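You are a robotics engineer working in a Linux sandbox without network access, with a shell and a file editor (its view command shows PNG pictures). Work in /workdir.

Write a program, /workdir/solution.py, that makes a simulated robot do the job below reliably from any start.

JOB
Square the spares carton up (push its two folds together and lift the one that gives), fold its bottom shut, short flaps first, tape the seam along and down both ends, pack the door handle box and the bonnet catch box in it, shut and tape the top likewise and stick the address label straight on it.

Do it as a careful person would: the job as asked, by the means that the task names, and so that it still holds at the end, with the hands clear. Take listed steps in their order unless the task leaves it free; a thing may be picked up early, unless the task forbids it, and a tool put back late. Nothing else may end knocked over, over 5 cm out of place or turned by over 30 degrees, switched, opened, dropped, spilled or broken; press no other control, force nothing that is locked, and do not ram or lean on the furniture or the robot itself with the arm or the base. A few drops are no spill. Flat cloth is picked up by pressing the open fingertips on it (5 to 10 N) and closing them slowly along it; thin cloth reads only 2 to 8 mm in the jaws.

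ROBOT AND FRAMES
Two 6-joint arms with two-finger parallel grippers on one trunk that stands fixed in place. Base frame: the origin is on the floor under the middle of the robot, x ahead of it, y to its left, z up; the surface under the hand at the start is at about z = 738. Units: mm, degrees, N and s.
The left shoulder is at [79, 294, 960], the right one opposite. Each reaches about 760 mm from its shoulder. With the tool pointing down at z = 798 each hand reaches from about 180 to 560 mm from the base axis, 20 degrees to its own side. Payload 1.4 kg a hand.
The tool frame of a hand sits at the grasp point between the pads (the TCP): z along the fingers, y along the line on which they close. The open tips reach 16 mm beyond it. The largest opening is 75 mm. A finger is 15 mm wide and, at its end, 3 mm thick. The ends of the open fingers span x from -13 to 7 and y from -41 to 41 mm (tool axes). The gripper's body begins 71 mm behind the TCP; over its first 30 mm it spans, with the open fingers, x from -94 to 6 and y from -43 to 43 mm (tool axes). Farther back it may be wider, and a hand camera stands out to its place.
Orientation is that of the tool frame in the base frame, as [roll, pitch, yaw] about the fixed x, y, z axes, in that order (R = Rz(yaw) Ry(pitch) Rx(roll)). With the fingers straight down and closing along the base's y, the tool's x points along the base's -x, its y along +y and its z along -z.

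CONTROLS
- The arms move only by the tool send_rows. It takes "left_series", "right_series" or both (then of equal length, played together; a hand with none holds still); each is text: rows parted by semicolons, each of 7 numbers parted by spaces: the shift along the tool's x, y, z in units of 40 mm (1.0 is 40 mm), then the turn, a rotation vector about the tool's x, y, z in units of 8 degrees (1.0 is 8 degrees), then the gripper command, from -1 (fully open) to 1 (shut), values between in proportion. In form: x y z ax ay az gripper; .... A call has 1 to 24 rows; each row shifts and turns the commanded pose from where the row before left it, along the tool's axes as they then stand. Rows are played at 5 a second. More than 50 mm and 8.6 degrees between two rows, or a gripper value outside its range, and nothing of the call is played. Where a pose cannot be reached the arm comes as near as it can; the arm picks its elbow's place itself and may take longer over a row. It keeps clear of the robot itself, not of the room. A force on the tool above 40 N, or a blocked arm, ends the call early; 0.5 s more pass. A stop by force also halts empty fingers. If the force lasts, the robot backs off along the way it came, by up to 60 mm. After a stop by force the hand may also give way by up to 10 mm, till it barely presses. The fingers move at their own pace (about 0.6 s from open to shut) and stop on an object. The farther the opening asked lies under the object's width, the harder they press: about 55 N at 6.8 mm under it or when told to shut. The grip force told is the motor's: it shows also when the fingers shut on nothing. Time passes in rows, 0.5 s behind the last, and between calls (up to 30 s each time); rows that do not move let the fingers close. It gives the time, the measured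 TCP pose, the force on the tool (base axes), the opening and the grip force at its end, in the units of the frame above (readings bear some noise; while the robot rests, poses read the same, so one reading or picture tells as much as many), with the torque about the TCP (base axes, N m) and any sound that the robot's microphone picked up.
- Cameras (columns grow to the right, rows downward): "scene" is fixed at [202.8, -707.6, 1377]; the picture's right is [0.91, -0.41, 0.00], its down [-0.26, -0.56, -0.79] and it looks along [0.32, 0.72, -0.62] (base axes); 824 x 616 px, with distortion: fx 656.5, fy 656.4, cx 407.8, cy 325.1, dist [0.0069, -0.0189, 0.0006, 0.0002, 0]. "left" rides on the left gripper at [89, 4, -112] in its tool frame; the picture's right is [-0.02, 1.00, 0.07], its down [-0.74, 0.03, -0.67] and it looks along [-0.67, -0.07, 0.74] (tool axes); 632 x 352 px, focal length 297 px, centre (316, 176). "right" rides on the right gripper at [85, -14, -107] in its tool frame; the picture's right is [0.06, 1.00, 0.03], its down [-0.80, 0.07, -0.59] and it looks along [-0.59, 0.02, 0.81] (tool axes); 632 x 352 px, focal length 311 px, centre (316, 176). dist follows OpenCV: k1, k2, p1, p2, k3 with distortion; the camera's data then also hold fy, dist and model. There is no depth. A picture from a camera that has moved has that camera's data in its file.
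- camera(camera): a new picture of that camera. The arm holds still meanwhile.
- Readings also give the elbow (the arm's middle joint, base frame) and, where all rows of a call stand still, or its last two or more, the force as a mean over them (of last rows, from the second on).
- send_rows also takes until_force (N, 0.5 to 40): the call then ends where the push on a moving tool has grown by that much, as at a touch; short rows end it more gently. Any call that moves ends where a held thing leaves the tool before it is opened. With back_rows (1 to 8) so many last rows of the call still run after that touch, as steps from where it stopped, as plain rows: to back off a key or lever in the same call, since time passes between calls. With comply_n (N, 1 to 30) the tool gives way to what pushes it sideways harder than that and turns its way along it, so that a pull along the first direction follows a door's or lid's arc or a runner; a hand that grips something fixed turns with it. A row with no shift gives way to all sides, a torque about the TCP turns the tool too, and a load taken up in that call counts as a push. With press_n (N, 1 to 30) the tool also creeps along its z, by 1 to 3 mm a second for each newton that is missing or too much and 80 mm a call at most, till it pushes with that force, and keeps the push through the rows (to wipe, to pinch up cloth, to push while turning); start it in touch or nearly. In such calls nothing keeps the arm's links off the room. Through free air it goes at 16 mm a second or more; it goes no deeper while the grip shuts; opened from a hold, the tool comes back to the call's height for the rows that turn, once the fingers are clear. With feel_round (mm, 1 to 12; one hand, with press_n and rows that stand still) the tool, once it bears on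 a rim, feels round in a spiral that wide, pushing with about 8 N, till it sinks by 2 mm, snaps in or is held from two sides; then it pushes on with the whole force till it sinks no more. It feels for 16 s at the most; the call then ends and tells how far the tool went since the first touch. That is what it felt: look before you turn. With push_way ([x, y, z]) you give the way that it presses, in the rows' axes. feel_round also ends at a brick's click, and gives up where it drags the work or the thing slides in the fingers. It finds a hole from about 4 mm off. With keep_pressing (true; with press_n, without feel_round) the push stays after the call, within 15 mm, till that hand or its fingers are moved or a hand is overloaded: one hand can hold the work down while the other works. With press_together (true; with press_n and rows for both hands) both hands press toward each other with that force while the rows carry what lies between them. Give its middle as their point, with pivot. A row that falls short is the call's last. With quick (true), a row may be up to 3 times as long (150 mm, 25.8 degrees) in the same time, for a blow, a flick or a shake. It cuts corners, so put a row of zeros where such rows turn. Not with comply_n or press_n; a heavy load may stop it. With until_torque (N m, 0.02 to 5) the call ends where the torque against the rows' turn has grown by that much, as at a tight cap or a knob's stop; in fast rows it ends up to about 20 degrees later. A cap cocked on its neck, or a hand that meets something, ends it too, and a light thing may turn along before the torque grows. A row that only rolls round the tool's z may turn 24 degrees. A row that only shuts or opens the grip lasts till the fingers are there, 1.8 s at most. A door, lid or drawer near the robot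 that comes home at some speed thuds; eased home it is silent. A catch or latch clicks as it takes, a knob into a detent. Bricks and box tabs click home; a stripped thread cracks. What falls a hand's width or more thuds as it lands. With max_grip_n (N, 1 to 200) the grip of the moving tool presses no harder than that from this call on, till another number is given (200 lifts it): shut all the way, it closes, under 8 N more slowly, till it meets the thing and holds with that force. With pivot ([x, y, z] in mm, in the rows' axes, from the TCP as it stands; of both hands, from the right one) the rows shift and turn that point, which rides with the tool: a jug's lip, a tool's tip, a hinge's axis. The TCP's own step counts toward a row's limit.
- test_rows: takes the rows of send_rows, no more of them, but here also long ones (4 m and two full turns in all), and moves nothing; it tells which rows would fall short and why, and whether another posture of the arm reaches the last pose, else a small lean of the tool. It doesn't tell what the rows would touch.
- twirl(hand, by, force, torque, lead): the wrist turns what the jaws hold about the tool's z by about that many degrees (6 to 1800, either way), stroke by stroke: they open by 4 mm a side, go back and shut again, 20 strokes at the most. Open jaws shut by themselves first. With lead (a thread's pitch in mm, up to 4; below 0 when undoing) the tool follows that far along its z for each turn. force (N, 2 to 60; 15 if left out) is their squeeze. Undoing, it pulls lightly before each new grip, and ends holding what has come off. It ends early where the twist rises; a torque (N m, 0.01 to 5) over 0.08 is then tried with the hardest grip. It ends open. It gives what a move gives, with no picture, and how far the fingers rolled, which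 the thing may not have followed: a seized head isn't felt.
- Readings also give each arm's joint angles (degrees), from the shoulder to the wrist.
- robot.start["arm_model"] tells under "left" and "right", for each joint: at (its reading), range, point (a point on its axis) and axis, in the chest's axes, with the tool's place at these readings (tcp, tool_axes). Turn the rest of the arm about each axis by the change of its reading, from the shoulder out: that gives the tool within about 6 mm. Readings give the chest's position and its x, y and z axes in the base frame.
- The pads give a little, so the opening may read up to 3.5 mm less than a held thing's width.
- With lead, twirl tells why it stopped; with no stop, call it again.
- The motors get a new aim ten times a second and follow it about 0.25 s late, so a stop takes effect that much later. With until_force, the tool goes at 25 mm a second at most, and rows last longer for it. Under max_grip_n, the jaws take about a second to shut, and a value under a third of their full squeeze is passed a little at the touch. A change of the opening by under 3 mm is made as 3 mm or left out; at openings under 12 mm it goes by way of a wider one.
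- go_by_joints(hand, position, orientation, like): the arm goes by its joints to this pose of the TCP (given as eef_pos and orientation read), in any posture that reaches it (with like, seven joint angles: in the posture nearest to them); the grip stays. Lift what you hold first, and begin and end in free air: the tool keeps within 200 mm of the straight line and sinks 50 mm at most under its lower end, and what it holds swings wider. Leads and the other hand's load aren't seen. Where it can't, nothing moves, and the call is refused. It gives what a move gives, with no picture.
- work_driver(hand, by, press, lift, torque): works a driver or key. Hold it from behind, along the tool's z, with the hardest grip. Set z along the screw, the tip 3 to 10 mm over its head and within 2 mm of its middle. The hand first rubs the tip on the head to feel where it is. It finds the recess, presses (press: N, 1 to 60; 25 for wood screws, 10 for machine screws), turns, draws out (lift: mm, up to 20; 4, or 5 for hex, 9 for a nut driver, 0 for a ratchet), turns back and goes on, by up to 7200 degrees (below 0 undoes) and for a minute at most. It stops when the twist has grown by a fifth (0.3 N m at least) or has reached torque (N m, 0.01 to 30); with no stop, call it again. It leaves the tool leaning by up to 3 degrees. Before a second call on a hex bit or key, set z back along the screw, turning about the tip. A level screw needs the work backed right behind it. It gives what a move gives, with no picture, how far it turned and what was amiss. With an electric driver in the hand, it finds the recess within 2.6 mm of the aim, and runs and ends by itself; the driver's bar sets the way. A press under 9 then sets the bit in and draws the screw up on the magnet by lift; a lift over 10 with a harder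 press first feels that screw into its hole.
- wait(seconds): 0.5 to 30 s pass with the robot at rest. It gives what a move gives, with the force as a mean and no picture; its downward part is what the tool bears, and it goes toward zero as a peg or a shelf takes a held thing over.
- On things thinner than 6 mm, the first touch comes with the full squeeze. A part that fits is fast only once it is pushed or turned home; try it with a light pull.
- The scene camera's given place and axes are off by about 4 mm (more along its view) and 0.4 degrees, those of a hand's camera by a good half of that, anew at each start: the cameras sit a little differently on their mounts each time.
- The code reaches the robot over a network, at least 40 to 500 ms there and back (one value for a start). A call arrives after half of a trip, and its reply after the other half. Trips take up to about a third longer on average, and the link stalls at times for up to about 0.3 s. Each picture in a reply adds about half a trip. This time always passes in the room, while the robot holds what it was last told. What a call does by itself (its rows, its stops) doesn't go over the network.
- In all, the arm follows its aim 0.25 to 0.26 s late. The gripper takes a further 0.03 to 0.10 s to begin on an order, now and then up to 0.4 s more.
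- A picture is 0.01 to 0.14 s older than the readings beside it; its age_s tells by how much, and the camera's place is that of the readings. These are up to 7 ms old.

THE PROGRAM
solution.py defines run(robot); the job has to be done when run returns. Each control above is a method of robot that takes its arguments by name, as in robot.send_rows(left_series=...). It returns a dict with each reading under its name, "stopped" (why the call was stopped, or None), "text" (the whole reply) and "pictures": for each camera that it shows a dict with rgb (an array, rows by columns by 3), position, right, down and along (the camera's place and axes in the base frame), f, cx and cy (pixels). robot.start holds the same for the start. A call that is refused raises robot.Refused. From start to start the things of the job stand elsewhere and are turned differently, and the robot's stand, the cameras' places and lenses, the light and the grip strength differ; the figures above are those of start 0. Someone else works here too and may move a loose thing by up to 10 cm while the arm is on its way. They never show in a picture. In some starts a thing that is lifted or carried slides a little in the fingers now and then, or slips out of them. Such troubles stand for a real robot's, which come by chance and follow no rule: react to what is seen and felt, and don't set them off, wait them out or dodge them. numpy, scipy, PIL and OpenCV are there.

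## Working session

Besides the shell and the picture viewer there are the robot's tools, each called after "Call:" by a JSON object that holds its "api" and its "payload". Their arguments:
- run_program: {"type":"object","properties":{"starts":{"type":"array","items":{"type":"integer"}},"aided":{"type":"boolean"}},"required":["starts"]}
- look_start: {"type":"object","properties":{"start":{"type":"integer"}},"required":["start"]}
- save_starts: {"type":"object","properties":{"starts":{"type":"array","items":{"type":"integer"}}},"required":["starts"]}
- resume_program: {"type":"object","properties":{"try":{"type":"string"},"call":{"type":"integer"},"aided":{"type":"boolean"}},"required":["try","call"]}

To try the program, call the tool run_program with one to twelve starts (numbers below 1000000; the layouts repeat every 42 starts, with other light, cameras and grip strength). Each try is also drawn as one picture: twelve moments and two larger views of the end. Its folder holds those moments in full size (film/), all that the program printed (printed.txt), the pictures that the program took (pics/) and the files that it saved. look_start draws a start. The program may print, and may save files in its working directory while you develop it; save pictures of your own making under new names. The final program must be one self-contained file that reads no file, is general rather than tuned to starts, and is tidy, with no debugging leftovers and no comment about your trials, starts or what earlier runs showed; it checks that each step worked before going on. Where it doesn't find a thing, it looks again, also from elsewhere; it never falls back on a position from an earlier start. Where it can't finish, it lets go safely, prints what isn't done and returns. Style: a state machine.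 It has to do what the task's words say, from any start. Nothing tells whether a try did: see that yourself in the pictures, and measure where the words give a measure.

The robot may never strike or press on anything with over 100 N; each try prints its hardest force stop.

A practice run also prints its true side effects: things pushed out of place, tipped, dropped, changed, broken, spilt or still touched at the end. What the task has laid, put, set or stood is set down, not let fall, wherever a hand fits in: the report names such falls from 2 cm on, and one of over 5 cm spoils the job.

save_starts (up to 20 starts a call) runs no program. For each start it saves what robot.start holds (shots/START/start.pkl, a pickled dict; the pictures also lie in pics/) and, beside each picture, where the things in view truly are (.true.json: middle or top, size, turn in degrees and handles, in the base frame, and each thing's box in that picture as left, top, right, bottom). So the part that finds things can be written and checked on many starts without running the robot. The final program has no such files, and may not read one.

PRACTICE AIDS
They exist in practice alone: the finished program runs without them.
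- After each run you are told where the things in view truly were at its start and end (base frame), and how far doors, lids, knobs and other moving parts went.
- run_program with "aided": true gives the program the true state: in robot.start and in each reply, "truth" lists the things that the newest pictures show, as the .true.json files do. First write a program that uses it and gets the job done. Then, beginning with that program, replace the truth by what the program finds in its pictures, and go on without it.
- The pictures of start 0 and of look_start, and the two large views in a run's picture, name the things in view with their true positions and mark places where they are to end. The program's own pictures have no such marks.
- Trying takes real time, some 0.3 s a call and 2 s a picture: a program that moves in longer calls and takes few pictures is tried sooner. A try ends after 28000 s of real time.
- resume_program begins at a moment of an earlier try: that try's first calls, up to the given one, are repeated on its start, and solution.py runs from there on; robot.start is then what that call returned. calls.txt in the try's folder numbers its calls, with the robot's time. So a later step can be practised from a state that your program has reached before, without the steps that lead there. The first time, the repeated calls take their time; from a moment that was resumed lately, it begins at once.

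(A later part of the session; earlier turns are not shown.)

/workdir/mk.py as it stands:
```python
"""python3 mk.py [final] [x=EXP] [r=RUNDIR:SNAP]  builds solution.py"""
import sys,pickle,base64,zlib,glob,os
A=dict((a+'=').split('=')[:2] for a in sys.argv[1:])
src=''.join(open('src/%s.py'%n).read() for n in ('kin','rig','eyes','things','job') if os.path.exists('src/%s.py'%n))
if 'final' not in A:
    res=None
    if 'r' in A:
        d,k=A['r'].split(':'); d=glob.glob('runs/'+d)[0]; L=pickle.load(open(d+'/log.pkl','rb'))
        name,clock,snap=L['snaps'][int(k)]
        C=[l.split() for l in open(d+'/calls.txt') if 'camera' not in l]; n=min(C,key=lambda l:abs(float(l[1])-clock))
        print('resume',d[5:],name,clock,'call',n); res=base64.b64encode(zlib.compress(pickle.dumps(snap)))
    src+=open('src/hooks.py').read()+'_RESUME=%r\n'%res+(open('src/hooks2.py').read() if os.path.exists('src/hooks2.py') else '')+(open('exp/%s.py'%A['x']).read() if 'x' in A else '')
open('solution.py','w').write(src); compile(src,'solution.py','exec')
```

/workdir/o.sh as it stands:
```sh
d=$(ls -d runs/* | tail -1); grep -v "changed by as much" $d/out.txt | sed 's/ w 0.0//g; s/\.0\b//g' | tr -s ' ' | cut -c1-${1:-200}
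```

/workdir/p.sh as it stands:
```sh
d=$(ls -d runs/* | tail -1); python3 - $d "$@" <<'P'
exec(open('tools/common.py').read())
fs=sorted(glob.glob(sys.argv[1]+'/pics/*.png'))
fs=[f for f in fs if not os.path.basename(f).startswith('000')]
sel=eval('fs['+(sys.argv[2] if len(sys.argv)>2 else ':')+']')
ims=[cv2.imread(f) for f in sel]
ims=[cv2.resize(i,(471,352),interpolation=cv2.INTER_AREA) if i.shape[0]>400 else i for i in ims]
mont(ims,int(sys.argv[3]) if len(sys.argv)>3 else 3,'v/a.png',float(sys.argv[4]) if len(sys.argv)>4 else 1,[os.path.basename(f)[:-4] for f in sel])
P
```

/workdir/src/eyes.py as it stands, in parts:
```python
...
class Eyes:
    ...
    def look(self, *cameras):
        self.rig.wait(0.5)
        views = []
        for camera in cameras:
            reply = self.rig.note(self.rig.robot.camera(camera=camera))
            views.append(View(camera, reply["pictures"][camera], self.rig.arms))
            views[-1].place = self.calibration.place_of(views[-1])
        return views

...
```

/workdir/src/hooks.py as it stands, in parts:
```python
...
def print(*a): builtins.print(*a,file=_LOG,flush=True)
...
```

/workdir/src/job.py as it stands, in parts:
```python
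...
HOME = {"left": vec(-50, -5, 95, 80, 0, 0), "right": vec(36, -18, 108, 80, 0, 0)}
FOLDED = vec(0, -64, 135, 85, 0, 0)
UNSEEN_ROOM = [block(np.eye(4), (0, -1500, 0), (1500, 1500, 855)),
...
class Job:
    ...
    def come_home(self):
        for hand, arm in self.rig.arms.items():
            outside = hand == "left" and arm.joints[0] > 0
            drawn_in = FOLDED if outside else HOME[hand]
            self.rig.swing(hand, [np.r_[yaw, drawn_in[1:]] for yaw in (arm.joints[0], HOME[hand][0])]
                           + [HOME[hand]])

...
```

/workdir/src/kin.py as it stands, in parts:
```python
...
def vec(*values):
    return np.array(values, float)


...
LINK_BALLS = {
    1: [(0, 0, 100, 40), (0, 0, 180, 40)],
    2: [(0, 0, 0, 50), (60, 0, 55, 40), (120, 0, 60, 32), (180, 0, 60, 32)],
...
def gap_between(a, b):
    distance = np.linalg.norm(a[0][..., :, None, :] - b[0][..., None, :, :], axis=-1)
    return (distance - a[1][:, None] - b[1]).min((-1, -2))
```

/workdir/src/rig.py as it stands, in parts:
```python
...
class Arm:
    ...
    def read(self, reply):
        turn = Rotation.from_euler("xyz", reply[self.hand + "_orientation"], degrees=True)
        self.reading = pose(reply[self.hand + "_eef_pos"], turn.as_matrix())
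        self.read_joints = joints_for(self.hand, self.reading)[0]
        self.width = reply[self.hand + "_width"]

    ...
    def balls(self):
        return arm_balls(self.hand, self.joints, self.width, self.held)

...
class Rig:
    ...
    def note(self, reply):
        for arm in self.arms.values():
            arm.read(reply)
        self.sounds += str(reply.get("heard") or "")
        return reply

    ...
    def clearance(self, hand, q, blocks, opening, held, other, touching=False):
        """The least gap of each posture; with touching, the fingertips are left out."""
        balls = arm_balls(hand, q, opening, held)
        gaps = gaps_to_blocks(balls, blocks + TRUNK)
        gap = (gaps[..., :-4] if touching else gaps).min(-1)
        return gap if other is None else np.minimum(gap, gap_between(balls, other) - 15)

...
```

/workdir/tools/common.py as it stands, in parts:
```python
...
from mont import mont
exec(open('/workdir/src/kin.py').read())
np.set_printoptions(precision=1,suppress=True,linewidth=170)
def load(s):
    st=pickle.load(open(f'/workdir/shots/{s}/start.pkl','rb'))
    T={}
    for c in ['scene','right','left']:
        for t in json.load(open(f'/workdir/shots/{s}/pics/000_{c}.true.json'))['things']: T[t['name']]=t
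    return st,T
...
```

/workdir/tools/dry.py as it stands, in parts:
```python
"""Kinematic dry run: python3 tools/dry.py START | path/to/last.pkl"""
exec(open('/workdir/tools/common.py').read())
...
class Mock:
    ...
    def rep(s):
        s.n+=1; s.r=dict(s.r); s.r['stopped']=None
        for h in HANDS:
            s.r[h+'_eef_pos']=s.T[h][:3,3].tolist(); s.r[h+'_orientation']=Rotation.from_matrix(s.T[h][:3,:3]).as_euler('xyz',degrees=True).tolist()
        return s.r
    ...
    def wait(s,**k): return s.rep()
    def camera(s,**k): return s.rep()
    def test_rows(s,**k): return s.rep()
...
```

Call:
{"api": "run_program", "payload": {"starts": [1,6,10,22,24,25,33,3], "aided": true}}

```text
start 1: the program ran to its end; ended at 3 s after 1 calls; force stops 0; side effects: none; picture: runs/046_start1/film.png
truly, at the start (base frame, mm): spares carton middle [415.0, -253.0, 740.0], turned -87.0 degrees; door handle box middle [530.0, -107.0, 757.0], turned -27.0 degrees; spares carton inside top [370.0, -255.0, 817.0], turned -87.0 degrees; bonnet catch box middle [306.0, -69.0, 758.0], turned 122.0 degrees; address label middle [583.0, 36.0, 813.0], turned -76.0 degrees; spares carton left bottom flap middle [328.0, -227.0, 746.0], turned to 0.0 degrees (shut 90.0, open 0.0); spares carton front bottom flap middle [326.0, -258.0, 740.0], turned to 0.0 degrees (shut 90.0, open 0.0); spares carton left wall middle [413.0, -223.0, 746.0], turned to 2.0 degrees (shut 90.0, open 0.0); spares carton back bottom flap middle [335.0, -407.0, 749.0], turned to 0.0 degrees (shut 90.0, open 0.0); spares carton back wall middle [423.0, -402.0, 749.0], turned to 178.0 degrees (shut 90.0, open 0.0); spares carton left top flap middle [498.0, -218.0,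 746.0], turned to 0.0 degrees (shut 90.0, open 0.0); spares carton front top flap middle [503.0, -248.0, 740.0], turned to 0.0 degrees (shut 90.0, open 0.0); spares carton back top flap middle [512.0, -397.0, 749.0], turned to 0.0 degrees (shut 90.0, open 0.0)
truly, at the end (base frame, mm): spares carton middle [415.0, -253.0, 740.0], turned -87.0 degrees; door handle box middle [530.0, -107.0, 757.0], turned -27.0 degrees; spares carton inside top [370.0, -255.0, 817.0], turned -87.0 degrees; bonnet catch box middle [306.0, -69.0, 758.0], turned 122.0 degrees; address label middle [583.0, 36.0, 813.0], turned -76.0 degrees; spares carton left bottom flap middle [328.0, -227.0, 746.0], turned to 0.0 degrees (shut 90.0, open 0.0); spares carton front bottom flap middle [326.0, -258.0, 740.0], turned to 0.0 degrees (shut 90.0, open 0.0); spares carton left wall middle [413.0, -223.0, 746.0], turned to 2.0 degrees (shut 90.0, open 0.0); spares carton back bottom flap middle [335.0, -407.0, 749.0], turned to 0.0 degrees (shut 90.0, open 0.0); spares carton back wall middle [423.0, -402.0, 749.0], turned to 178.0 degrees (shut 90.0, open 0.0); spares carton left top flap middle [498.0, -218.0, 746.0], turned to 0.0 degrees (shut 90.0, open 0.0); spares carton front top flap middle [503.0, -248.0, 740.0], turned to 0.0 degrees (shut 90.0, open 0.0); spares carton back top flap middle [512.0, -397.0, 749.0], turned to 0.0 degrees (shut 90.0, open 0.0)
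truly, parts that move: spares carton left bottom flap turns from 90 (shut) to 0 (open) degrees: 0 at the start, 0 to 0 on the way, 0 at the end; spares carton front bottom flap turns from 90 (shut) to 0 (open) degrees: 0 at the start, 0 to 0 on the way, 0 at the end; spares carton left wall turns from 90 (shut) to 0 (open) degrees: 2 at the start, 2 to 2 on the way, 2 at the end; spares carton back bottom flap turns from 90 (shut) to 0 (open) degrees: 0 at the start, 0 to 0 on the way, 0 at the end; spares carton back wall turns from 90 (shut) to 0 (open) degrees: 178 at the start, 178 to 178 on the way, 178 at the end; spares carton left top flap turns from 90 (shut) to 0 (open) degrees: 0 at the start, 0 to 0 on the way, 0 at the end; spares carton front top flap turns from 90 (shut) to 0 (open) degrees: 0 at the start, 0 to 0 on the way, 0 at the end; spares carton back top flap turns from 90 (shut) to 0 (open) degrees: 0 at the start, 0 to 0 on the way, 0 at the end

start 6: the program ran to its end; ended at 2 s after 1 calls; force stops 0; side effects: none; picture: runs/046_start6/film.png
truly, at the start (base frame, mm): door handle box middle [485.0, 40.0, 755.0], turned 103.0 degrees; spares carton inside top [461.0, -149.0, 815.0], turned -117.0 degrees; bonnet catch box middle [436.0, 181.0, 756.0], turned -165.0 degrees; address label middle [593.0, 119.0, 812.0], turned -71.0 degrees; spares carton back bottom flap middle [353.0, -262.0, 747.0], turned to 0.0 degrees (shut 90.0, open 0.0); spares carton front bottom flap middle [421.0, -128.0, 738.0], turned to 0.0 degrees (shut 90.0, open 0.0); spares carton left bottom flap middle [438.0, -103.0, 745.0], turned to 0.0 degrees (shut 90.0, open 0.0); spares carton right bottom flap middle [342.0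, -290.0, 741.0], turned to -0.0 degrees (shut 90.0, open 0.0); spares carton back wall middle [432.0, -302.0, 747.0], turned to 178.0 degrees (shut 90.0, open 0.0); spares carton left wall middle [514.0, -142.0, 745.0], turned to 2.0 degrees (shut 90.0, open 0.0); spares carton right wall middle [418.0, -329.0, 741.0], turned to 2.0 degrees (shut 90.0, open 0.0); spares carton back top flap middle [511.0, -343.0, 747.0], turned to 0.0 degrees (shut 90.0, open 0.0); spares carton front top flap middle [579.0, -210.0, 738.0], turned to 0.0 degrees (shut 90.0, open 0.0); spares carton left top flap middle [590.0, -181.0, 745.0], turned to 0.0 degrees (shut 90.0, open 0.0); spares carton right top flap middle [493.0, -368.0, 741.0], turned to -0.0 degrees (shut 90.0, open 0.0); label feeder middle [618.0, 127.0, 774.0], turned -71.0 degrees
truly, at the end (base frame, mm): door handle box middle [485.0, 40.0, 755.0], turned 103.0 degrees; spares carton inside top [461.0, -149.0, 815.0], turned -117.0 degrees; bonnet catch box middle [436.0, 181.0, 756.0], turned -165.0 degrees; address label middle [593.0, 119.0, 812.0], turned -71.0 degrees; spares carton back bottom flap middle [353.0, -262.0, 747.0], turned to 0.0 degrees (shut 90.0, open 0.0); spares carton front bottom flap middle [421.0, -128.0, 738.0], turned to 0.0 degrees (shut 90.0, open 0.0); spares carton left bottom flap middle [438.0, -103.0, 745.0], turned to 0.0 degrees (shut 90.0, open 0.0); spares carton right bottom flap middle [342.0, -290.0, 741.0], turned to -0.0 degrees (shut 90.0, open 0.0); spares carton back wall middle [432.0, -302.0, 747.0], turned to 178.0 degrees (shut 90.0, open 0.0); spares carton left wall middle [514.0, -142.0, 745.0], turned to 2.0 degrees (shut 90.0, open 0.0); spares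 carton right wall middle [418.0, -329.0, 741.0], turned to 2.0 degrees (shut 90.0, open 0.0); spares carton back top flap middle [511.0, -343.0, 747.0], turned to 0.0 degrees (shut 90.0, open 0.0); spares carton front top flap middle [579.0, -210.0, 738.0], turned to 0.0 degrees (shut 90.0, open 0.0); spares carton left top flap middle [590.0, -181.0, 745.0], turned to 0.0 degrees (shut 90.0, open 0.0); spares carton right top flap middle [493.0, -368.0, 741.0], turned to -0.0 degrees (shut 90.0, open 0.0); label feeder middle [618.0, 127.0, 774.0], turned -71.0 degrees
truly, parts that move: spares carton back bottom flap turns from 90 (shut) to 0 (open) degrees: 0 at the start, 0 to 0 on the way, 0 at the end; spares carton front bottom flap turns from 90 (shut) to 0 (open) degrees: 0 at the start, 0 to 0 on the way, 0 at the end; spares carton left bottom flap turns from 90 (shut) to 0 (open) degrees: 0 at the start, 0 to 0 on the way, 0 at the end; spares carton right bottom flap turns from 90 (shut) to 0 (open) degrees: -0 at the start, -0 to -0 on the way, -0 at the end; spares carton back wall turns from 90 (shut) to 0 (open) degrees: 178 at the start, 178 to 178 on the way, 178 at the end; spares carton left wall turns from 90 (shut) to 0 (open) degrees: 2 at the start, 2 to 2 on the way, 2 at the end; spares carton right wall turns from 90 (shut) to 0 (open) degrees: 2 at the start, 2 to 2 on the way, 2 at the end; spares carton back top flap turns from 90 (shut) to 0 (open) degrees: 0 at the start, 0 to 0 on the way, 0 at the end

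start 10: the program ran to its end; ended at 6 s after 4 calls; force stops 0; side effects: none; picture: runs/046_start10/film.png
truly, at the start (base frame, mm): door handle box middle [561.0, 186.0, 766.0], turned 98.0 degrees; spares carton inside top [402.0, -194.0, 825.0], turned 111.0 degrees; bonnet catch box middle [414.0, 97.0, 767.0], turned -43.0 degrees; address label middle [650.0, -15.0, 822.0], turned -113.0 degrees; spares carton right bottom flap middle [377.0, -11.0, 751.0], turned to -0.0 degrees (shut 90.0, open 0.0); spares carton left top flap middle [292.0, -268.0, 755.0], turned to 0.0 degrees (shut 90.0, open 0.0); spares carton right wall middle [297.0, -41.0, 751.0], turned to 2.0 degrees (shut 90.0, open 0.0); spares carton back bottom flap middle [391.0, -38.0, 758.0], turned to 0.0 degrees (shut 90.0, open 0.0); spares carton left wall middle [371.0, -238.0, 755.0], turned to 2.0 degrees (shut 90.0, open 0.0); spares carton front top flap middle [278.0, -241.0, 749.0], turned to 0.0 degrees (shut 90.0, open 0.0); spares carton back wall middle [308.0, -70.0, 758.0], turned to 178.0 degrees (shut 90.0, open 0.0); spares carton left bottom flap middle [451.0, -208.0, 755.0], turned to 0.0 degrees (shut 90.0, open 0.0); spares carton front bottom flap middle [444.0, -179.0, 749.0], turned to 0.0 degrees (shut 90.0, open 0.0); spares carton back top flap middle [225.0, -101.0, 758.0], turned to 0.0 degrees (shut 90.0, open 0.0); leaflet middle [522.0, -457.0, 879.0], turned -153.0 degrees; blue tape gun middle [124.0, -514.0, 776.0], turned -16.0 degrees
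truly, at the end (base frame, mm): door handle box middle [561.0, 186.0, 766.0], turned 98.0 degrees; spares carton inside top [402.0, -194.0, 825.0], turned 111.0 degrees; bonnet catch box middle [414.0, 97.0, 767.0], turned -43.0 degrees; address label middle [650.0, -15.0, 822.0], turned -113.0 degrees; spares carton back top flap middle [225.0, -101.0, 758.0], turned to 0.0 degrees (shut 90.0, open 0.0); spares carton front top flap middle [278.0, -241.0, 749.0], turned to 0.0 degrees (shut 90.0, open 0.0); spares carton left top flap middle [292.0, -268.0, 755.0], turned to 0.0 degrees (shut 90.0, open 0.0); spares carton right top flap middle [218.0, -71.0, 751.0], turned to -0.0 degrees (shut 90.0, open 0.0); spares carton back wall middle [308.0, -70.0, 758.0], turned to 178.0 degrees (shut 90.0, open 0.0); spares carton left wall middle [371.0, -238.0, 755.0], turned to 2.0 degrees (shut 90.0, open 0.0); spares carton right wall middle [297.0, -41.0, 751.0], turned to 2.0 degrees (shut 90.0, open 0.0); spares carton right bottom flap middle [377.0, -11.0, 751.0], turned to -0.0 degrees (shut 90.0, open 0.0); spares carton back bottom flap middle [391.0, -38.0, 758.0], turned to 0.0 degrees (shut 90.0, open 0.0); spares carton left bottom flap middle [451.0, -208.0, 755.0], turned to 0.0 degrees (shut 90.0, open 0.0); spares carton front bottom flap middle [444.0, -179.0, 749.0], turned to 0.0 degrees (shut 90.0, open 0.0); blue tape gun middle [124.0, -514.0, 776.0], turned -16.0 degrees
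truly, parts that move: spares carton right bottom flap turns from 90 (shut) to 0 (open) degrees: -0 at the start, -0 to -0 on the way, -0 at the end; spares carton left top flap turns from 90 (shut) to 0 (open) degrees: 0 at the start, 0 to 0 on the way, 0 at the end; spares carton right wall turns from 90 (shut) to 0 (open) degrees: 2 at the start, 2 to 2 on the way, 2 at the end; spares carton back bottom flap turns from 90 (shut) to 0 (open) degrees: 0 at the start, 0 to 0 on the way, 0 at the end; spares carton left wall turns from 90 (shut) to 0 (open) degrees: 2 at the start, 2 to 2 on the way, 2 at the end; spares carton front top flap turns from 90 (shut) to 0 (open) degrees: 0 at the start, 0 to 0 on the way, 0 at the end; spares carton back wall turns from 90 (shut) to 0 (open) degrees: 178 at the start, 178 to 178 on the way, 178 at the end; spares carton left bottom flap turns from 90 (shut) to 0 (open) degrees: 0 at the start, 0 to 0 on the way, 0 at the end

start 22: the program ran to its end; ended at 6 s after 4 calls; force stops 0; side effects: none; picture: runs/046_start22/film.png
truly, at the start (base frame, mm): spares carton middle [455.0, -87.0, 749.0], turned -133.0 degrees; door handle box middle [623.0, 43.0, 767.0], turned -91.0 degrees; spares carton inside top [422.0, -57.0, 826.0], turned -133.0 degrees; bonnet catch box middle [582.0, 195.0, 768.0], turned 133.0 degrees; address label middle [711.0, -58.0, 823.0], turned -138.0 degrees; spares carton back bottom flap middle [288.0, -136.0, 759.0], turned to 0.0 degrees (shut 90.0, open 0.0); spares carton back wall middle [353.0, -197.0, 759.0], turned to 178.0 degrees (shut 90.0, open 0.0); spares carton front bottom flap middle [390.0, -26.0, 749.0], turned to 0.0 degrees (shut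 90.0, open 0.0); spares carton back top flap middle [418.0, -257.0, 759.0], turned to 0.0 degrees (shut 90.0, open 0.0); spares carton left bottom flap middle [413.0, -7.0, 756.0], turned to 0.0 degrees (shut 90.0, open 0.0); spares carton left wall middle [475.0, -65.0, 756.0], turned to 2.0 degrees (shut 90.0, open 0.0); spares carton front top flap middle [520.0, -147.0, 749.0], turned to 0.0 degrees (shut 90.0, open 0.0); spares carton left top flap middle [538.0, -123.0, 756.0], turned to 0.0 degrees (shut 90.0, open 0.0); blue tape gun middle [208.0, -503.0, 777.0], turned 48.0 degrees
truly, at the end (base frame, mm): spares carton middle [455.0, -87.0, 749.0], turned -133.0 degrees; door handle box middle [623.0, 43.0, 767.0], turned -91.0 degrees; spares carton inside top [422.0, -57.0, 826.0], turned -133.0 degrees; bonnet catch box middle [582.0, 195.0, 768.0], turned 133.0 degrees; address label middle [711.0, -58.0, 823.0], turned -138.0 degrees; spares carton right bottom flap middle [270.0, -161.0, 752.0], turned to -0.0 degrees (shut 90.0, open 0.0); spares carton back bottom flap middle [288.0, -136.0, 759.0], turned to 0.0 degrees (shut 90.0, open 0.0); spares carton back wall middle [353.0, -197.0, 759.0], turned to 178.0 degrees (shut 90.0, open 0.0); spares carton back top flap middle [418.0, -257.0, 759.0], turned to 0.0 degrees (shut 90.0, open 0.0); spares carton left bottom flap middle [413.0, -7.0, 756.0], turned to 0.0 degrees (shut 90.0, open 0.0); spares carton front bottom flap middle [390.0, -26.0, 749.0], turned to 0.0 degrees (shut 90.0, open 0.0); blue tape gun middle [208.0, -503.0, 777.0], turned 48.0 degrees; spares carton left wall middle [475.0, -65.0, 756.0], turned to 2.0 degrees (shut 90.0, open 0.0); spares carton front top flap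 middle [520.0, -147.0, 749.0], turned to 0.0 degrees (shut 90.0, open 0.0); spares carton left top flap middle [538.0, -123.0, 756.0], turned to 0.0 degrees (shut 90.0, open 0.0)
truly, parts that move: spares carton back bottom flap turns from 90 (shut) to 0 (open) degrees: 0 at the start, 0 to 0 on the way, 0 at the end; spares carton back wall turns from 90 (shut) to 0 (open) degrees: 178 at the start, 178 to 178 on the way, 178 at the end; spares carton front bottom flap turns from 90 (shut) to 0 (open) degrees: 0 at the start, 0 to 0 on the way, 0 at the end; spares carton back top flap turns from 90 (shut) to 0 (open) degrees: 0 at the start, 0 to 0 on the way, 0 at the end; spares carton left bottom flap turns from 90 (shut) to 0 (open) degrees: 0 at the start, 0 to 0 on the way, 0 at the end; spares carton left wall turns from 90 (shut) to 0 (open) degrees: 2 at the start, 2 to 2 on the way, 2 at the end; spares carton front top flap turns from 90 (shut) to 0 (open) degrees: 0 at the start, 0 to 0 on the way, 0 at the end; spares carton left top flap turns from 90 (shut) to 0 (open) degrees: 0 at the start, 0 to 0 on the way, 0 at the end

start 24: the program ran to its end; ended at 2 s after 1 calls; force stops 0; side effects: none; picture: runs/046_start24/film.png
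truly, at the start (base frame, mm): door handle box middle [381.0, 267.0, 754.0], turned 107.0 degrees; spares carton inside top [418.0, -65.0, 815.0], turned -151.0 degrees; bonnet catch box middle [560.0, 260.0, 755.0], turned -30.0 degrees; address label middle [518.0, 147.0, 812.0], turned -94.0 degrees; spares carton back bottom flap middle [265.0, -98.0, 748.0], turned to 0.0 degrees (shut 90.0, open 0.0); spares carton back wall middle [308.0, -176.0, 748.0], turned to 178.0 degrees (shut 90.0, open 0.0); spares carton front bottom flap middle [397.0, -26.0, 739.0], turned to 0.0 degrees (shut 90.0, open 0.0); spares carton left bottom flap middle [425.0, -15.0, 745.0], turned to 0.0 degrees (shut 90.0, open 0.0); spares carton left wall middle [466.0, -90.0, 745.0], turned to 2.0 degrees (shut 90.0, open 0.0); spares carton back top flap middle [351.0, -254.0, 748.0], turned to 0.0 degrees (shut 90.0, open 0.0); spares carton right top flap middle [323.0, -265.0, 741.0], turned to -0.0 degrees (shut 90.0, open 0.0); spares carton front top flap middle [482.0, -182.0, 739.0], turned to 0.0 degrees (shut 90.0, open 0.0); spares carton left top flap middle [507.0, -164.0, 745.0], turned to 0.0 degrees (shut 90.0, open 0.0); label feeder middle [544.0, 145.0, 774.0], turned -94.0 degrees; blue tape gun middle [428.0, -488.0, 766.0], turned 39.0 degrees
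truly, at the end (base frame, mm): door handle box middle [381.0, 267.0, 754.0], turned 107.0 degrees; spares carton inside top [418.0, -65.0, 815.0], turned -151.0 degrees; bonnet catch box middle [560.0, 260.0, 755.0], turned -30.0 degrees; address label middle [518.0, 147.0, 812.0], turned -94.0 degrees; spares carton back bottom flap middle [265.0, -98.0, 748.0], turned to 0.0 degrees (shut 90.0, open 0.0); spares carton back wall middle [308.0, -176.0, 748.0], turned to 178.0 degrees (shut 90.0, open 0.0); spares carton front bottom flap middle [397.0, -26.0, 739.0], turned to 0.0 degrees (shut 90.0, open 0.0); spares carton left bottom flap middle [425.0, -15.0, 745.0], turned to 0.0 degrees (shut 90.0, open 0.0); spares carton left wall middle [466.0, -90.0, 745.0], turned to 2.0 degrees (shut 90.0, open 0.0); spares carton back top flap middle [351.0, -254.0, 748.0], turned to 0.0 degrees (shut 90.0, open 0.0); spares carton right top flap middle [323.0, -265.0, 741.0], turned to -0.0 degrees (shut 90.0, open 0.0); spares carton front top flap middle [482.0, -182.0, 739.0], turned to 0.0 degrees (shut 90.0, open 0.0); spares carton left top flap middle [507.0, -164.0, 745.0], turned to 0.0 degrees (shut 90.0, open 0.0); label feeder middle [544.0, 145.0, 774.0], turned -94.0 degrees; blue tape gun middle [428.0, -488.0, 766.0], turned 39.0 degrees
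truly, parts that move: spares carton back bottom flap turns from 90 (shut) to 0 (open) degrees: 0 at the start, 0 to 0 on the way, 0 at the end; spares carton back wall turns from 90 (shut) to 0 (open) degrees: 178 at the start, 178 to 178 on the way, 178 at the end; spares carton front bottom flap turns from 90 (shut) to 0 (open) degrees: 0 at the start, 0 to 0 on the way, 0 at the end; spares carton left bottom flap turns from 90 (shut) to 0 (open) degrees: 0 at the start, 0 to 0 on the way, 0 at the end; spares carton left wall turns from 90 (shut) to 0 (open) degrees: 2 at the start, 2 to 2 on the way, 2 at the end; spares carton back top flap turns from 90 (shut) to 0 (open) degrees: 0 at the start, 0 to 0 on the way, 0 at the end; spares carton right top flap turns from 90 (shut) to 0 (open) degrees: -0 at the start, -0 to -0 on the way, -0 at the end; spares carton front top flap turns from 90 (shut) to 0 (open) degrees: 0 at the start, 0 to 0 on the way, 0 at the end

start 25: the program ran to its end; ended at 2 s after 1 calls; force stops 0; side effects: none; picture: runs/046_start25/film.png
truly, at the start (base frame, mm): spares carton middle [373.0, -157.0, 750.0], turned -147.0 degrees; door handle box middle [602.0, -17.0, 765.0], turned -104.0 degrees; spares carton inside top [348.0, -120.0, 827.0], turned -147.0 degrees; bonnet catch box middle [467.0, -14.0, 766.0], turned 84.0 degrees; address label middle [707.0, -90.0, 823.0], turned -165.0 degrees; spares carton left wall middle [398.0, -140.0, 756.0], turned to 2.0 degrees (shut 90.0, open 0.0); spares carton back wall middle [247.0, -239.0, 759.0], turned to 178.0 degrees (shut 90.0, open 0.0); spares carton front top flap middle [421.0, -231.0, 750.0], turned to 0.0 degrees (shut 90.0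, open 0.0); spares carton left top flap middle [444.0, -211.0, 756.0], turned to 0.0 degrees (shut 90.0, open 0.0); spares carton back top flap middle [296.0, -313.0, 759.0], turned to 0.0 degrees (shut 90.0, open 0.0); spares carton front bottom flap middle [324.0, -83.0, 750.0], turned to 0.0 degrees (shut 90.0, open 0.0); spares carton left bottom flap middle [351.0, -69.0, 756.0], turned to 0.0 degrees (shut 90.0, open 0.0); spares carton back bottom flap middle [199.0, -165.0, 759.0], turned to 0.0 degrees (shut 90.0, open 0.0); spares carton right bottom flap middle [176.0, -185.0, 752.0], turned to -0.0 degrees (shut 90.0, open 0.0); blue tape gun middle [162.0, -501.0, 777.0], turned -6.0 degrees; leaflet middle [637.0, -472.0, 881.0], turned -143.0 degrees
truly, at the end (base frame, mm): spares carton middle [373.0, -157.0, 750.0], turned -147.0 degrees; door handle box middle [602.0, -17.0, 765.0], turned -104.0 degrees; spares carton inside top [348.0, -120.0, 827.0], turned -147.0 degrees; bonnet catch box middle [467.0, -14.0, 766.0], turned 84.0 degrees; address label middle [707.0, -90.0, 823.0], turned -165.0 degrees; spares carton left wall middle [398.0, -140.0, 756.0], turned to 2.0 degrees (shut 90.0, open 0.0); spares carton back wall middle [247.0, -239.0, 759.0], turned to 178.0 degrees (shut 90.0, open 0.0); spares carton front top flap middle [421.0, -231.0, 750.0], turned to 0.0 degrees (shut 90.0, open 0.0); spares carton left top flap middle [444.0, -211.0, 756.0], turned to 0.0 degrees (shut 90.0, open 0.0); spares carton back top flap middle [296.0, -313.0, 759.0], turned to 0.0 degrees (shut 90.0, open 0.0); spares carton front bottom flap middle [324.0, -83.0, 750.0], turned to 0.0 degrees (shut 90.0, open 0.0); spares carton left bottom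 flap middle [351.0, -69.0, 756.0], turned to 0.0 degrees (shut 90.0, open 0.0); spares carton back bottom flap middle [199.0, -165.0, 759.0], turned to 0.0 degrees (shut 90.0, open 0.0); spares carton right bottom flap middle [176.0, -185.0, 752.0], turned to -0.0 degrees (shut 90.0, open 0.0); blue tape gun middle [162.0, -501.0, 777.0], turned -6.0 degrees; leaflet middle [637.0, -472.0, 881.0], turned -143.0 degrees
truly, parts that move: spares carton left wall turns from 90 (shut) to 0 (open) degrees: 2 at the start, 2 to 2 on the way, 2 at the end; spares carton back wall turns from 90 (shut) to 0 (open) degrees: 178 at the start, 178 to 178 on the way, 178 at the end; spares carton front top flap turns from 90 (shut) to 0 (open) degrees: 0 at the start, 0 to 0 on the way, 0 at the end; spares carton left top flap turns from 90 (shut) to 0 (open) degrees: 0 at the start, 0 to 0 on the way, 0 at the end; spares carton back top flap turns from 90 (shut) to 0 (open) degrees: 0 at the start, 0 to 0 on the way, 0 at the end; spares carton front bottom flap turns from 90 (shut) to 0 (open) degrees: 0 at the start, 0 to 0 on the way, 0 at the end; spares carton left bottom flap turns from 90 (shut) to 0 (open) degrees: 0 at the start, 0 to 0 on the way, 0 at the end; spares carton back bottom flap turns from 90 (shut) to 0 (open) degrees: 0 at the start, 0 to 0 on the way, 0 at the end

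start 33: the program ran to its end; ended at 3 s after 1 calls; force stops 0; side effects: none; picture: runs/046_start33/film.png
truly, at the start (base frame, mm): spares carton middle [436.0, -344.0, 741.0], turned -112.0 degrees; door handle box middle [466.0, -35.0, 756.0], turned 105.0 degrees; spares carton inside top [394.0, -327.0, 817.0], turned -112.0 degrees; bonnet catch box middle [356.0, -81.0, 757.0], turned -127.0 degrees; address label middle [592.0, -21.0, 814.0], turned -120.0 degrees; spares carton front bottom flap middle [353.0, -311.0, 741.0], turned to 0.0 degrees (shut 90.0, open 0.0); spares carton back bottom flap middle [298.0, -450.0, 750.0], turned to 0.0 degrees (shut 90.0, open 0.0); spares carton left bottom flap middle [368.0, -284.0, 747.0], turned to 0.0 degrees (shut 90.0, open 0.0); spares carton back wall middle [380.0, -483.0, 750.0], turned to 178.0 degrees (shut 90.0, open 0.0); spares carton left wall middle [447.0, -316.0, 747.0], turned to 2.0 degrees (shut 90.0, open 0.0); spares carton left top flap middle [526.0, -347.0, 747.0], turned to 0.0 degrees (shut 90.0, open 0.0); spares carton front top flap middle [518.0, -377.0, 741.0], turned to 0.0 degrees (shut 90.0, open 0.0); spares carton back top flap middle [463.0, -516.0, 750.0], turned to 0.0 degrees (shut 90.0, open 0.0); leaflet middle [728.0, -367.0, 872.0], turned -104.0 degrees; blue tape gun middle [507.0, -679.0, 768.0], turned -11.0 degrees
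truly, at the end (base frame, mm): spares carton middle [436.0, -344.0, 741.0], turned -112.0 degrees; door handle box middle [466.0, -35.0, 756.0], turned 105.0 degrees; spares carton inside top [394.0, -327.0, 817.0], turned -112.0 degrees; bonnet catch box middle [356.0, -81.0, 757.0], turned -127.0 degrees; address label middle [592.0, -21.0, 814.0], turned -120.0 degrees; spares carton front bottom flap middle [353.0, -311.0, 741.0], turned to 0.0 degrees (shut 90.0, open 0.0); spares carton back bottom flap middle [298.0, -450.0, 750.0], turned to 0.0 degrees (shut 90.0, open 0.0); spares carton left bottom flap middle [368.0, -284.0, 747.0], turned to 0.0 degrees (shut 90.0, open 0.0); spares carton back wall middle [380.0, -483.0, 750.0], turned to 178.0 degrees (shut 90.0, open 0.0); spares carton left wall middle [447.0, -316.0, 747.0], turned to 2.0 degrees (shut 90.0, open 0.0); spares carton left top flap middle [526.0, -347.0, 747.0], turned to 0.0 degrees (shut 90.0, open 0.0); spares carton front top flap middle [518.0, -377.0, 741.0], turned to 0.0 degrees (shut 90.0, open 0.0); spares carton back top flap middle [463.0, -516.0, 750.0], turned to 0.0 degrees (shut 90.0, open 0.0); leaflet middle [728.0, -367.0, 872.0], turned -104.0 degrees; blue tape gun middle [507.0, -679.0, 768.0], turned -11.0 degrees
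truly, parts that move: spares carton front bottom flap turns from 90 (shut) to 0 (open) degrees: 0 at the start, 0 to 0 on the way, 0 at the end; spares carton back bottom flap turns from 90 (shut) to 0 (open) degrees: 0 at the start, 0 to 0 on the way, 0 at the end; spares carton left bottom flap turns from 90 (shut) to 0 (open) degrees: 0 at the start, 0 to 0 on the way, 0 at the end; spares carton back wall turns from 90 (shut) to 0 (open) degrees: 178 at the start, 178 to 178 on the way, 178 at the end; spares carton left wall turns from 90 (shut) to 0 (open) degrees: 2 at the start, 2 to 2 on the way, 2 at the end; spares carton left top flap turns from 90 (shut) to 0 (open) degrees: 0 at the start, 0 to 0 on the way, 0 at the end; spares carton front top flap turns from 90 (shut) to 0 (open) degrees: 0 at the start, 0 to 0 on the way, 0 at the end; spares carton back top flap turns from 90 (shut) to 0 (open) degrees: 0 at the start, 0 to 0 on the way, 0 at the end

start 3: the program ran to its end; ended at 6 s after 4 calls; force stops 0; side effects: none; picture: runs/046_start3/film.png
truly, at the start (base frame, mm): spares carton middle [381.0, -39.0, 739.0], turned -112.0 degrees; door handle box middle [287.0, 253.0, 756.0], turned 96.0 degrees; spares carton inside top [340.0, -22.0, 816.0], turned -112.0 degrees; bonnet catch box middle [206.0, 245.0, 757.0], turned 88.0 degrees; address label middle [490.0, 152.0, 812.0], turned -86.0 degrees; spares carton front bottom flap middle [299.0, -6.0, 739.0], turned to 0.0 degrees (shut 90.0, open 0.0); spares carton left bottom flap middle [313.0, 21.0, 745.0], turned to 0.0 degrees (shut 90.0, open 0.0); spares carton back bottom flap middle [243.0, -145.0, 748.0], turned to 0.0 degrees (shut 90.0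, open 0.0); spares carton left wall middle [392.0, -11.0, 745.0], turned to 2.0 degrees (shut 90.0, open 0.0); spares carton right bottom flap middle [236.0, -175.0, 742.0], turned to -0.0 degrees (shut 90.0, open 0.0); spares carton back wall middle [326.0, -178.0, 748.0], turned to 178.0 degrees (shut 90.0, open 0.0); label feeder middle [516.0, 154.0, 775.0], turned -86.0 degrees; spares carton right wall middle [314.0, -206.0, 742.0], turned to 2.0 degrees (shut 90.0, open 0.0); spares carton left top flap middle [471.0, -42.0, 745.0], turned to 0.0 degrees (shut 90.0, open 0.0); spares carton front top flap middle [464.0, -72.0, 739.0], turned to 0.0 degrees (shut 90.0, open 0.0); spares carton back top flap middle [408.0, -211.0, 748.0], turned to 0.0 degrees (shut 90.0, open 0.0)
truly, at the end (base frame, mm): spares carton middle [381.0, -39.0, 739.0], turned -112.0 degrees; door handle box middle [287.0, 253.0, 756.0], turned 96.0 degrees; spares carton inside top [340.0, -22.0, 816.0], turned -112.0 degrees; bonnet catch box middle [206.0, 245.0, 757.0], turned 88.0 degrees; address label middle [490.0, 152.0, 812.0], turned -86.0 degrees; spares carton back bottom flap middle [243.0, -145.0, 748.0], turned to 0.0 degrees (shut 90.0, open 0.0); spares carton right bottom flap middle [236.0, -175.0, 742.0], turned to -0.0 degrees (shut 90.0, open 0.0); spares carton back wall middle [326.0, -178.0, 748.0], turned to 178.0 degrees (shut 90.0, open 0.0); spares carton right wall middle [314.0, -206.0, 742.0], turned to 2.0 degrees (shut 90.0, open 0.0); spares carton left bottom flap middle [313.0, 21.0, 745.0], turned to 0.0 degrees (shut 90.0, open 0.0); spares carton front bottom flap middle [299.0, -6.0, 739.0], turned to 0.0 degrees (shut 90.0, open 0.0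); spares carton right top flap middle [393.0, -238.0, 742.0], turned to -0.0 degrees (shut 90.0, open 0.0); spares carton back top flap middle [408.0, -211.0, 748.0], turned to 0.0 degrees (shut 90.0, open 0.0); spares carton left wall middle [392.0, -11.0, 745.0], turned to 2.0 degrees (shut 90.0, open 0.0); label feeder middle [516.0, 154.0, 775.0], turned -86.0 degrees; spares carton front top flap middle [464.0, -72.0, 739.0], turned to 0.0 degrees (shut 90.0, open 0.0)
truly, parts that move: spares carton front bottom flap turns from 90 (shut) to 0 (open) degrees: 0 at the start, 0 to 0 on the way, 0 at the end; spares carton left bottom flap turns from 90 (shut) to 0 (open) degrees: 0 at the start, 0 to 0 on the way, 0 at the end; spares carton back bottom flap turns from 90 (shut) to 0 (open) degrees: 0 at the start, 0 to 0 on the way, 0 at the end; spares carton left wall turns from 90 (shut) to 0 (open) degrees: 2 at the start, 2 to 2 on the way, 2 at the end; spares carton right bottom flap turns from 90 (shut) to 0 (open) degrees: -0 at the start, -0 to -0 on the way, -0 at the end; spares carton back wall turns from 90 (shut) to 0 (open) degrees: 178 at the start, 178 to 178 on the way, 178 at the end; spares carton right wall turns from 90 (shut) to 0 (open) degrees: 2 at the start, 2 to 2 on the way, 2 at the end; spares carton left top flap turns from 90 (shut) to 0 (open) degrees: 0 at the start, 0 to 0 on the way, 0 at the end
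```

```bash
cd /workdir; for s in 1 24 25 3; do tail -n 2 runs/046_start$s/out.txt | cut -c1-200; grep "  !" runs/046_start$s/out.txt; python3 -c "
import pickle
L=pickle.load(open('runs/046_start$s/log.pkl','rb')); r=L['calls'][-1][2]; print(r.get('left_joint angles') or (list(r),r['text'][:200]))"; done
```

```text
<run_path>.Trouble: a pose was out of reach

  ! 2.8 left hand out of reach, approached as far as the arm can: row 11 (row 11: the arm would meet the robot's body; short by 20.0 mm and 3.0 degrees)
[-31.1, -56.8, 0.0, 130.6, 84.1, 90.1, -1.9]
<run_path>.Trouble: a pose was out of reach

  ! 2.2 left hand out of reach, approached as far as the arm can: row 8 (row 8: the arm would meet the robot's body; short by 17.0 mm and 6.0 degrees)
[-52.1, -57.8, 0.0, 131.6, 84.5, 90.5, -4.1]
<run_path>.Trouble: a pose was out of reach

  ! 2.0 left hand out of reach, approached as far as the arm can: row 6 (row 6: the arm would meet the robot's body; short by 21.0 mm and 4.0 degrees)
[-22.9, -55.5, 0.0, 131.4, 82.7, 90.5, -2.4]
KeyError: 'left_orientation'

(['stopped', 'text', 'taken', 'truth'], 'taken')
```

```bash
cd /workdir && python3 - <<'E'
def sub(f,a,b):
    s=open(f).read(); assert a in s,(f,a); open(f,'w').write(s.replace(a,b))
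sub('src/eyes.py',"self.rig.note(self.rig.robot.camera(camera=camera))","self.rig.robot.camera(camera=camera)")
sub('src/job.py',"vec(0, -64, 135, 85, 0, 0)","vec(0, -55, 112, 85, 0, 0)")
sub('src/job.py',"            drawn_in = FOLDED","            arm.opening = 0\n            drawn_in = FOLDED")
sub('src/kin.py',"    1: [(0, 0, 100, 40),","    1: [(0, 0, 0, 55), (0, 0, 100, 40),")
sub('src/rig.py',"""        gap = (gaps[..., :-4] if touching else gaps).min(-1)
""","""        upper, lower = [(balls[0][..., part, :], balls[1][part])
                        for part in (slice(0, 4), slice(10, None))]
        gap = np.minimum(gaps[..., 1:-4 if touching else None].min(-1),
                         gap_between(upper, lower) - 10)
""")
sub('tools/dry.py',"    def camera(s,**k): return s.rep()","    def camera(s,**k): return dict(pictures=s.r['pictures'],text='',stopped=None)")
E
cat > tools/sub.py <<'E'
def sub(f,a,b):
    f='/workdir/src/%s.py'%f if '/' not in f else f
    s=open(f).read(); assert s.count(a)==1,(f,s.count(a),a[:70]); open(f,'w').write(s.replace(a,b))
def between(f,a,b,new):
    f='/workdir/src/%s.py'%f if '/' not in f else f
    s=open(f).read(); assert s.count(a)==1,(f,s.count(a),a[:70]); i=s.index(a); j=s.index(b,i+1) if b else len(s); open(f,'w').write(s[:i]+new+s[j:])
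E
python3 mk.py x=x1; for s in 24 10; do python3 tools/dry.py $s | head -1; grep -c Trouble /tmp/out.txt; done | tr '\n' ' '; rm -r runs/046*
```

```text
dry ok 103 calls 0 dry ok 102 calls 0 
```

Call:
{"api": "run_program", "payload": {"starts": [24], "aided": true}}

```text
start 24: the program ran to its end; ended at 188 s after 148 calls; force stops 0; side effects: none; picture: runs/047_start24/film.png
truly, at the start (base frame, mm): door handle box middle [381.0, 267.0, 754.0], turned 107.0 degrees; spares carton inside top [418.0, -65.0, 815.0], turned -151.0 degrees; bonnet catch box middle [560.0, 260.0, 755.0], turned -30.0 degrees; address label middle [518.0, 147.0, 812.0], turned -94.0 degrees; spares carton back bottom flap middle [265.0, -98.0, 748.0], turned to 0.0 degrees (shut 90.0, open 0.0); spares carton back wall middle [308.0, -176.0, 748.0], turned to 178.0 degrees (shut 90.0, open 0.0); spares carton front bottom flap middle [397.0, -26.0, 739.0], turned to 0.0 degrees (shut 90.0, open 0.0); spares carton left bottom flap middle [425.0, -15.0, 745.0], turned to 0.0 degrees (shut 90.0, open 0.0); spares carton left wall middle [466.0, -90.0, 745.0], turned to 2.0 degrees (shut 90.0, open 0.0); spares carton back top flap middle [351.0, -254.0, 748.0], turned to 0.0 degrees (shut 90.0, open 0.0); spares carton right top flap middle [323.0, -265.0, 741.0], turned to -0.0 degrees (shut 90.0, open 0.0); spares carton front top flap middle [482.0, -182.0, 739.0], turned to 0.0 degrees (shut 90.0, open 0.0); spares carton left top flap middle [507.0, -164.0, 745.0], turned to 0.0 degrees (shut 90.0, open 0.0); label feeder middle [544.0, 145.0, 774.0], turned -94.0 degrees; blue tape gun middle [428.0, -488.0, 766.0], turned 39.0 degrees
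truly, at the end (base frame, mm): door handle box middle [381.0, 267.0, 754.0], turned 107.0 degrees; spares carton inside top [418.0, -65.0, 815.0], turned -151.0 degrees; address label middle [518.0, 147.0, 812.0], turned -94.0 degrees; spares carton back wall middle [308.0, -176.0, 748.0], turned to 178.0 degrees (shut 90.0, open 0.0); spares carton back bottom flap middle [265.0, -98.0, 748.0], turned to 0.0 degrees (shut 90.0, open 0.0); spares carton right top flap middle [323.0, -265.0, 741.0], turned to -0.0 degrees (shut 90.0, open 0.0); spares carton back top flap middle [351.0, -254.0, 748.0], turned to 0.0 degrees (shut 90.0, open 0.0); spares carton front bottom flap middle [397.0, -26.0, 739.0], turned to 0.0 degrees (shut 90.0, open 0.0); spares carton left bottom flap middle [425.0, -15.0, 745.0], turned to 0.0 degrees (shut 90.0, open 0.0); spares carton left wall middle [466.0, -90.0, 745.0], turned to 2.0 degrees (shut 90.0, open 0.0); spares carton front top flap middle [482.0, -182.0, 739.0], turned to 0.0 degrees (shut 90.0, open 0.0); spares carton left top flap middle [507.0, -164.0, 745.0], turned to 0.0 degrees (shut 90.0, open 0.0); label feeder middle [544.0, 145.0, 774.0], turned -94.0 degrees
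truly, parts that move: spares carton back bottom flap turns from 90 (shut) to 0 (open) degrees: 0 at the start, 0 to 0 on the way, 0 at the end; spares carton back wall turns from 90 (shut) to 0 (open) degrees: 178 at the start, 178 to 178 on the way, 178 at the end; spares carton front bottom flap turns from 90 (shut) to 0 (open) degrees: 0 at the start, 0 to 0 on the way, 0 at the end; spares carton left bottom flap turns from 90 (shut) to 0 (open) degrees: 0 at the start, 0 to 0 on the way, 0 at the end; spares carton left wall turns from 90 (shut) to 0 (open) degrees: 2 at the start, 2 to 2 on the way, 2 at the end; spares carton back top flap turns from 90 (shut) to 0 (open) degrees: 0 at the start, 0 to 0 on the way, 0 at the end; spares carton right top flap turns from 90 (shut) to 0 (open) degrees: -0 at the start, -0 to -0 on the way, -0 at the end; spares carton front top flap turns from 90 (shut) to 0 (open) degrees: 0 at the start, 0 to 0 on the way, 0 at the end
```

```bash
cd /workdir; sh o.sh 330; sh p.sh : 7 0.42
```

```text
right [435.4 -99.1 796. ] 523
right [300. 250. 760.] [34.3 36.9 71.6 65.5 57.7 89.1] [ 337.5 30.1 1147.6]
right [560. 100. 760.] [ 25.1 37.2 53.6 67.2 33. 105.1] [ 424. 19.9 1181.4]
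right [ 420. -130. 760.] [ -4. -5.9 103.8 75.4 37.9 85.6] [ 295.8 -182.9 1200.5]
right [ 450. -560. 760.] [-57.5 11.7 84.2 78. 36.8 82.2] [ 332.5 -481.4 1200.9]
right [ 190. -520. 760.] [-103.2 -36.8 132.3 78. 36.9 96.4] [ 164.6 -445.8 1161.2]
left [ 401.2 -124.4 796. ] 234
left [330. 170. 760.] [-70.3 -34.4 119.7 75.4 34.8 104.9] [ 237.3 191.7 1219.8]
left [560. 100. 760.] [-53.6 2.7 109.2 37.4 45.1 105.6] [ 355.8 108. 1181.3]
left [ 420. -130. 760.] [-67.6 0.6 105.5 36.8 29.4 104.9] [ 312.6 32.8 1183.3]
(68, -498) -16 180 [-125.7 27.1 149.2 16.5 31.8 66.7] 19.34138322463957 right hand would fall short: row 4, 5 (row 4: the arm would meet the robot's body; short by 40 mm and 0 degrees; no clear posture reaches the last pose from here; it does with the tool turned by [12, -3, 8] degrees about the base axes)
(68, -498) -16 0 [-104.2 7.9 154.7 16.1 34. -87.9] 20.261550874767295 every row is in reach
(104, -495) -6 180 [-115. 27.1 149.1 16.2 31.9 67.4] 25.85625065266072 every row is in reach
(130, -450) 0 180 [-111.6 24.1 157.9 12. 31.3 64.4] 17.099713747796898 right hand would fall short: row 4, 5 (row 4: the arm would meet the robot's body; short by 51 mm and 0 degrees; no clear posture reaches the last pose from here; it does with the tool turned by [25, 0, 17] degrees about the base axes)
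(60, -460) 0 180 [-129. 30. 144.6 28.4 25.8 45.7] 16.02033841887308 right hand would fall short: row 4, 5 (row 4: the arm would meet the robot's body; short by 42 mm and 0 degrees; no clear posture reaches the last pose from here; it does with the tool turned by [12, 0, 8] degrees about the base axes)
(169, -546) 48 180 [-86.3 46.5 107. 51.7 23.6 40.4] 36.30258795031858 every row is in reach
```

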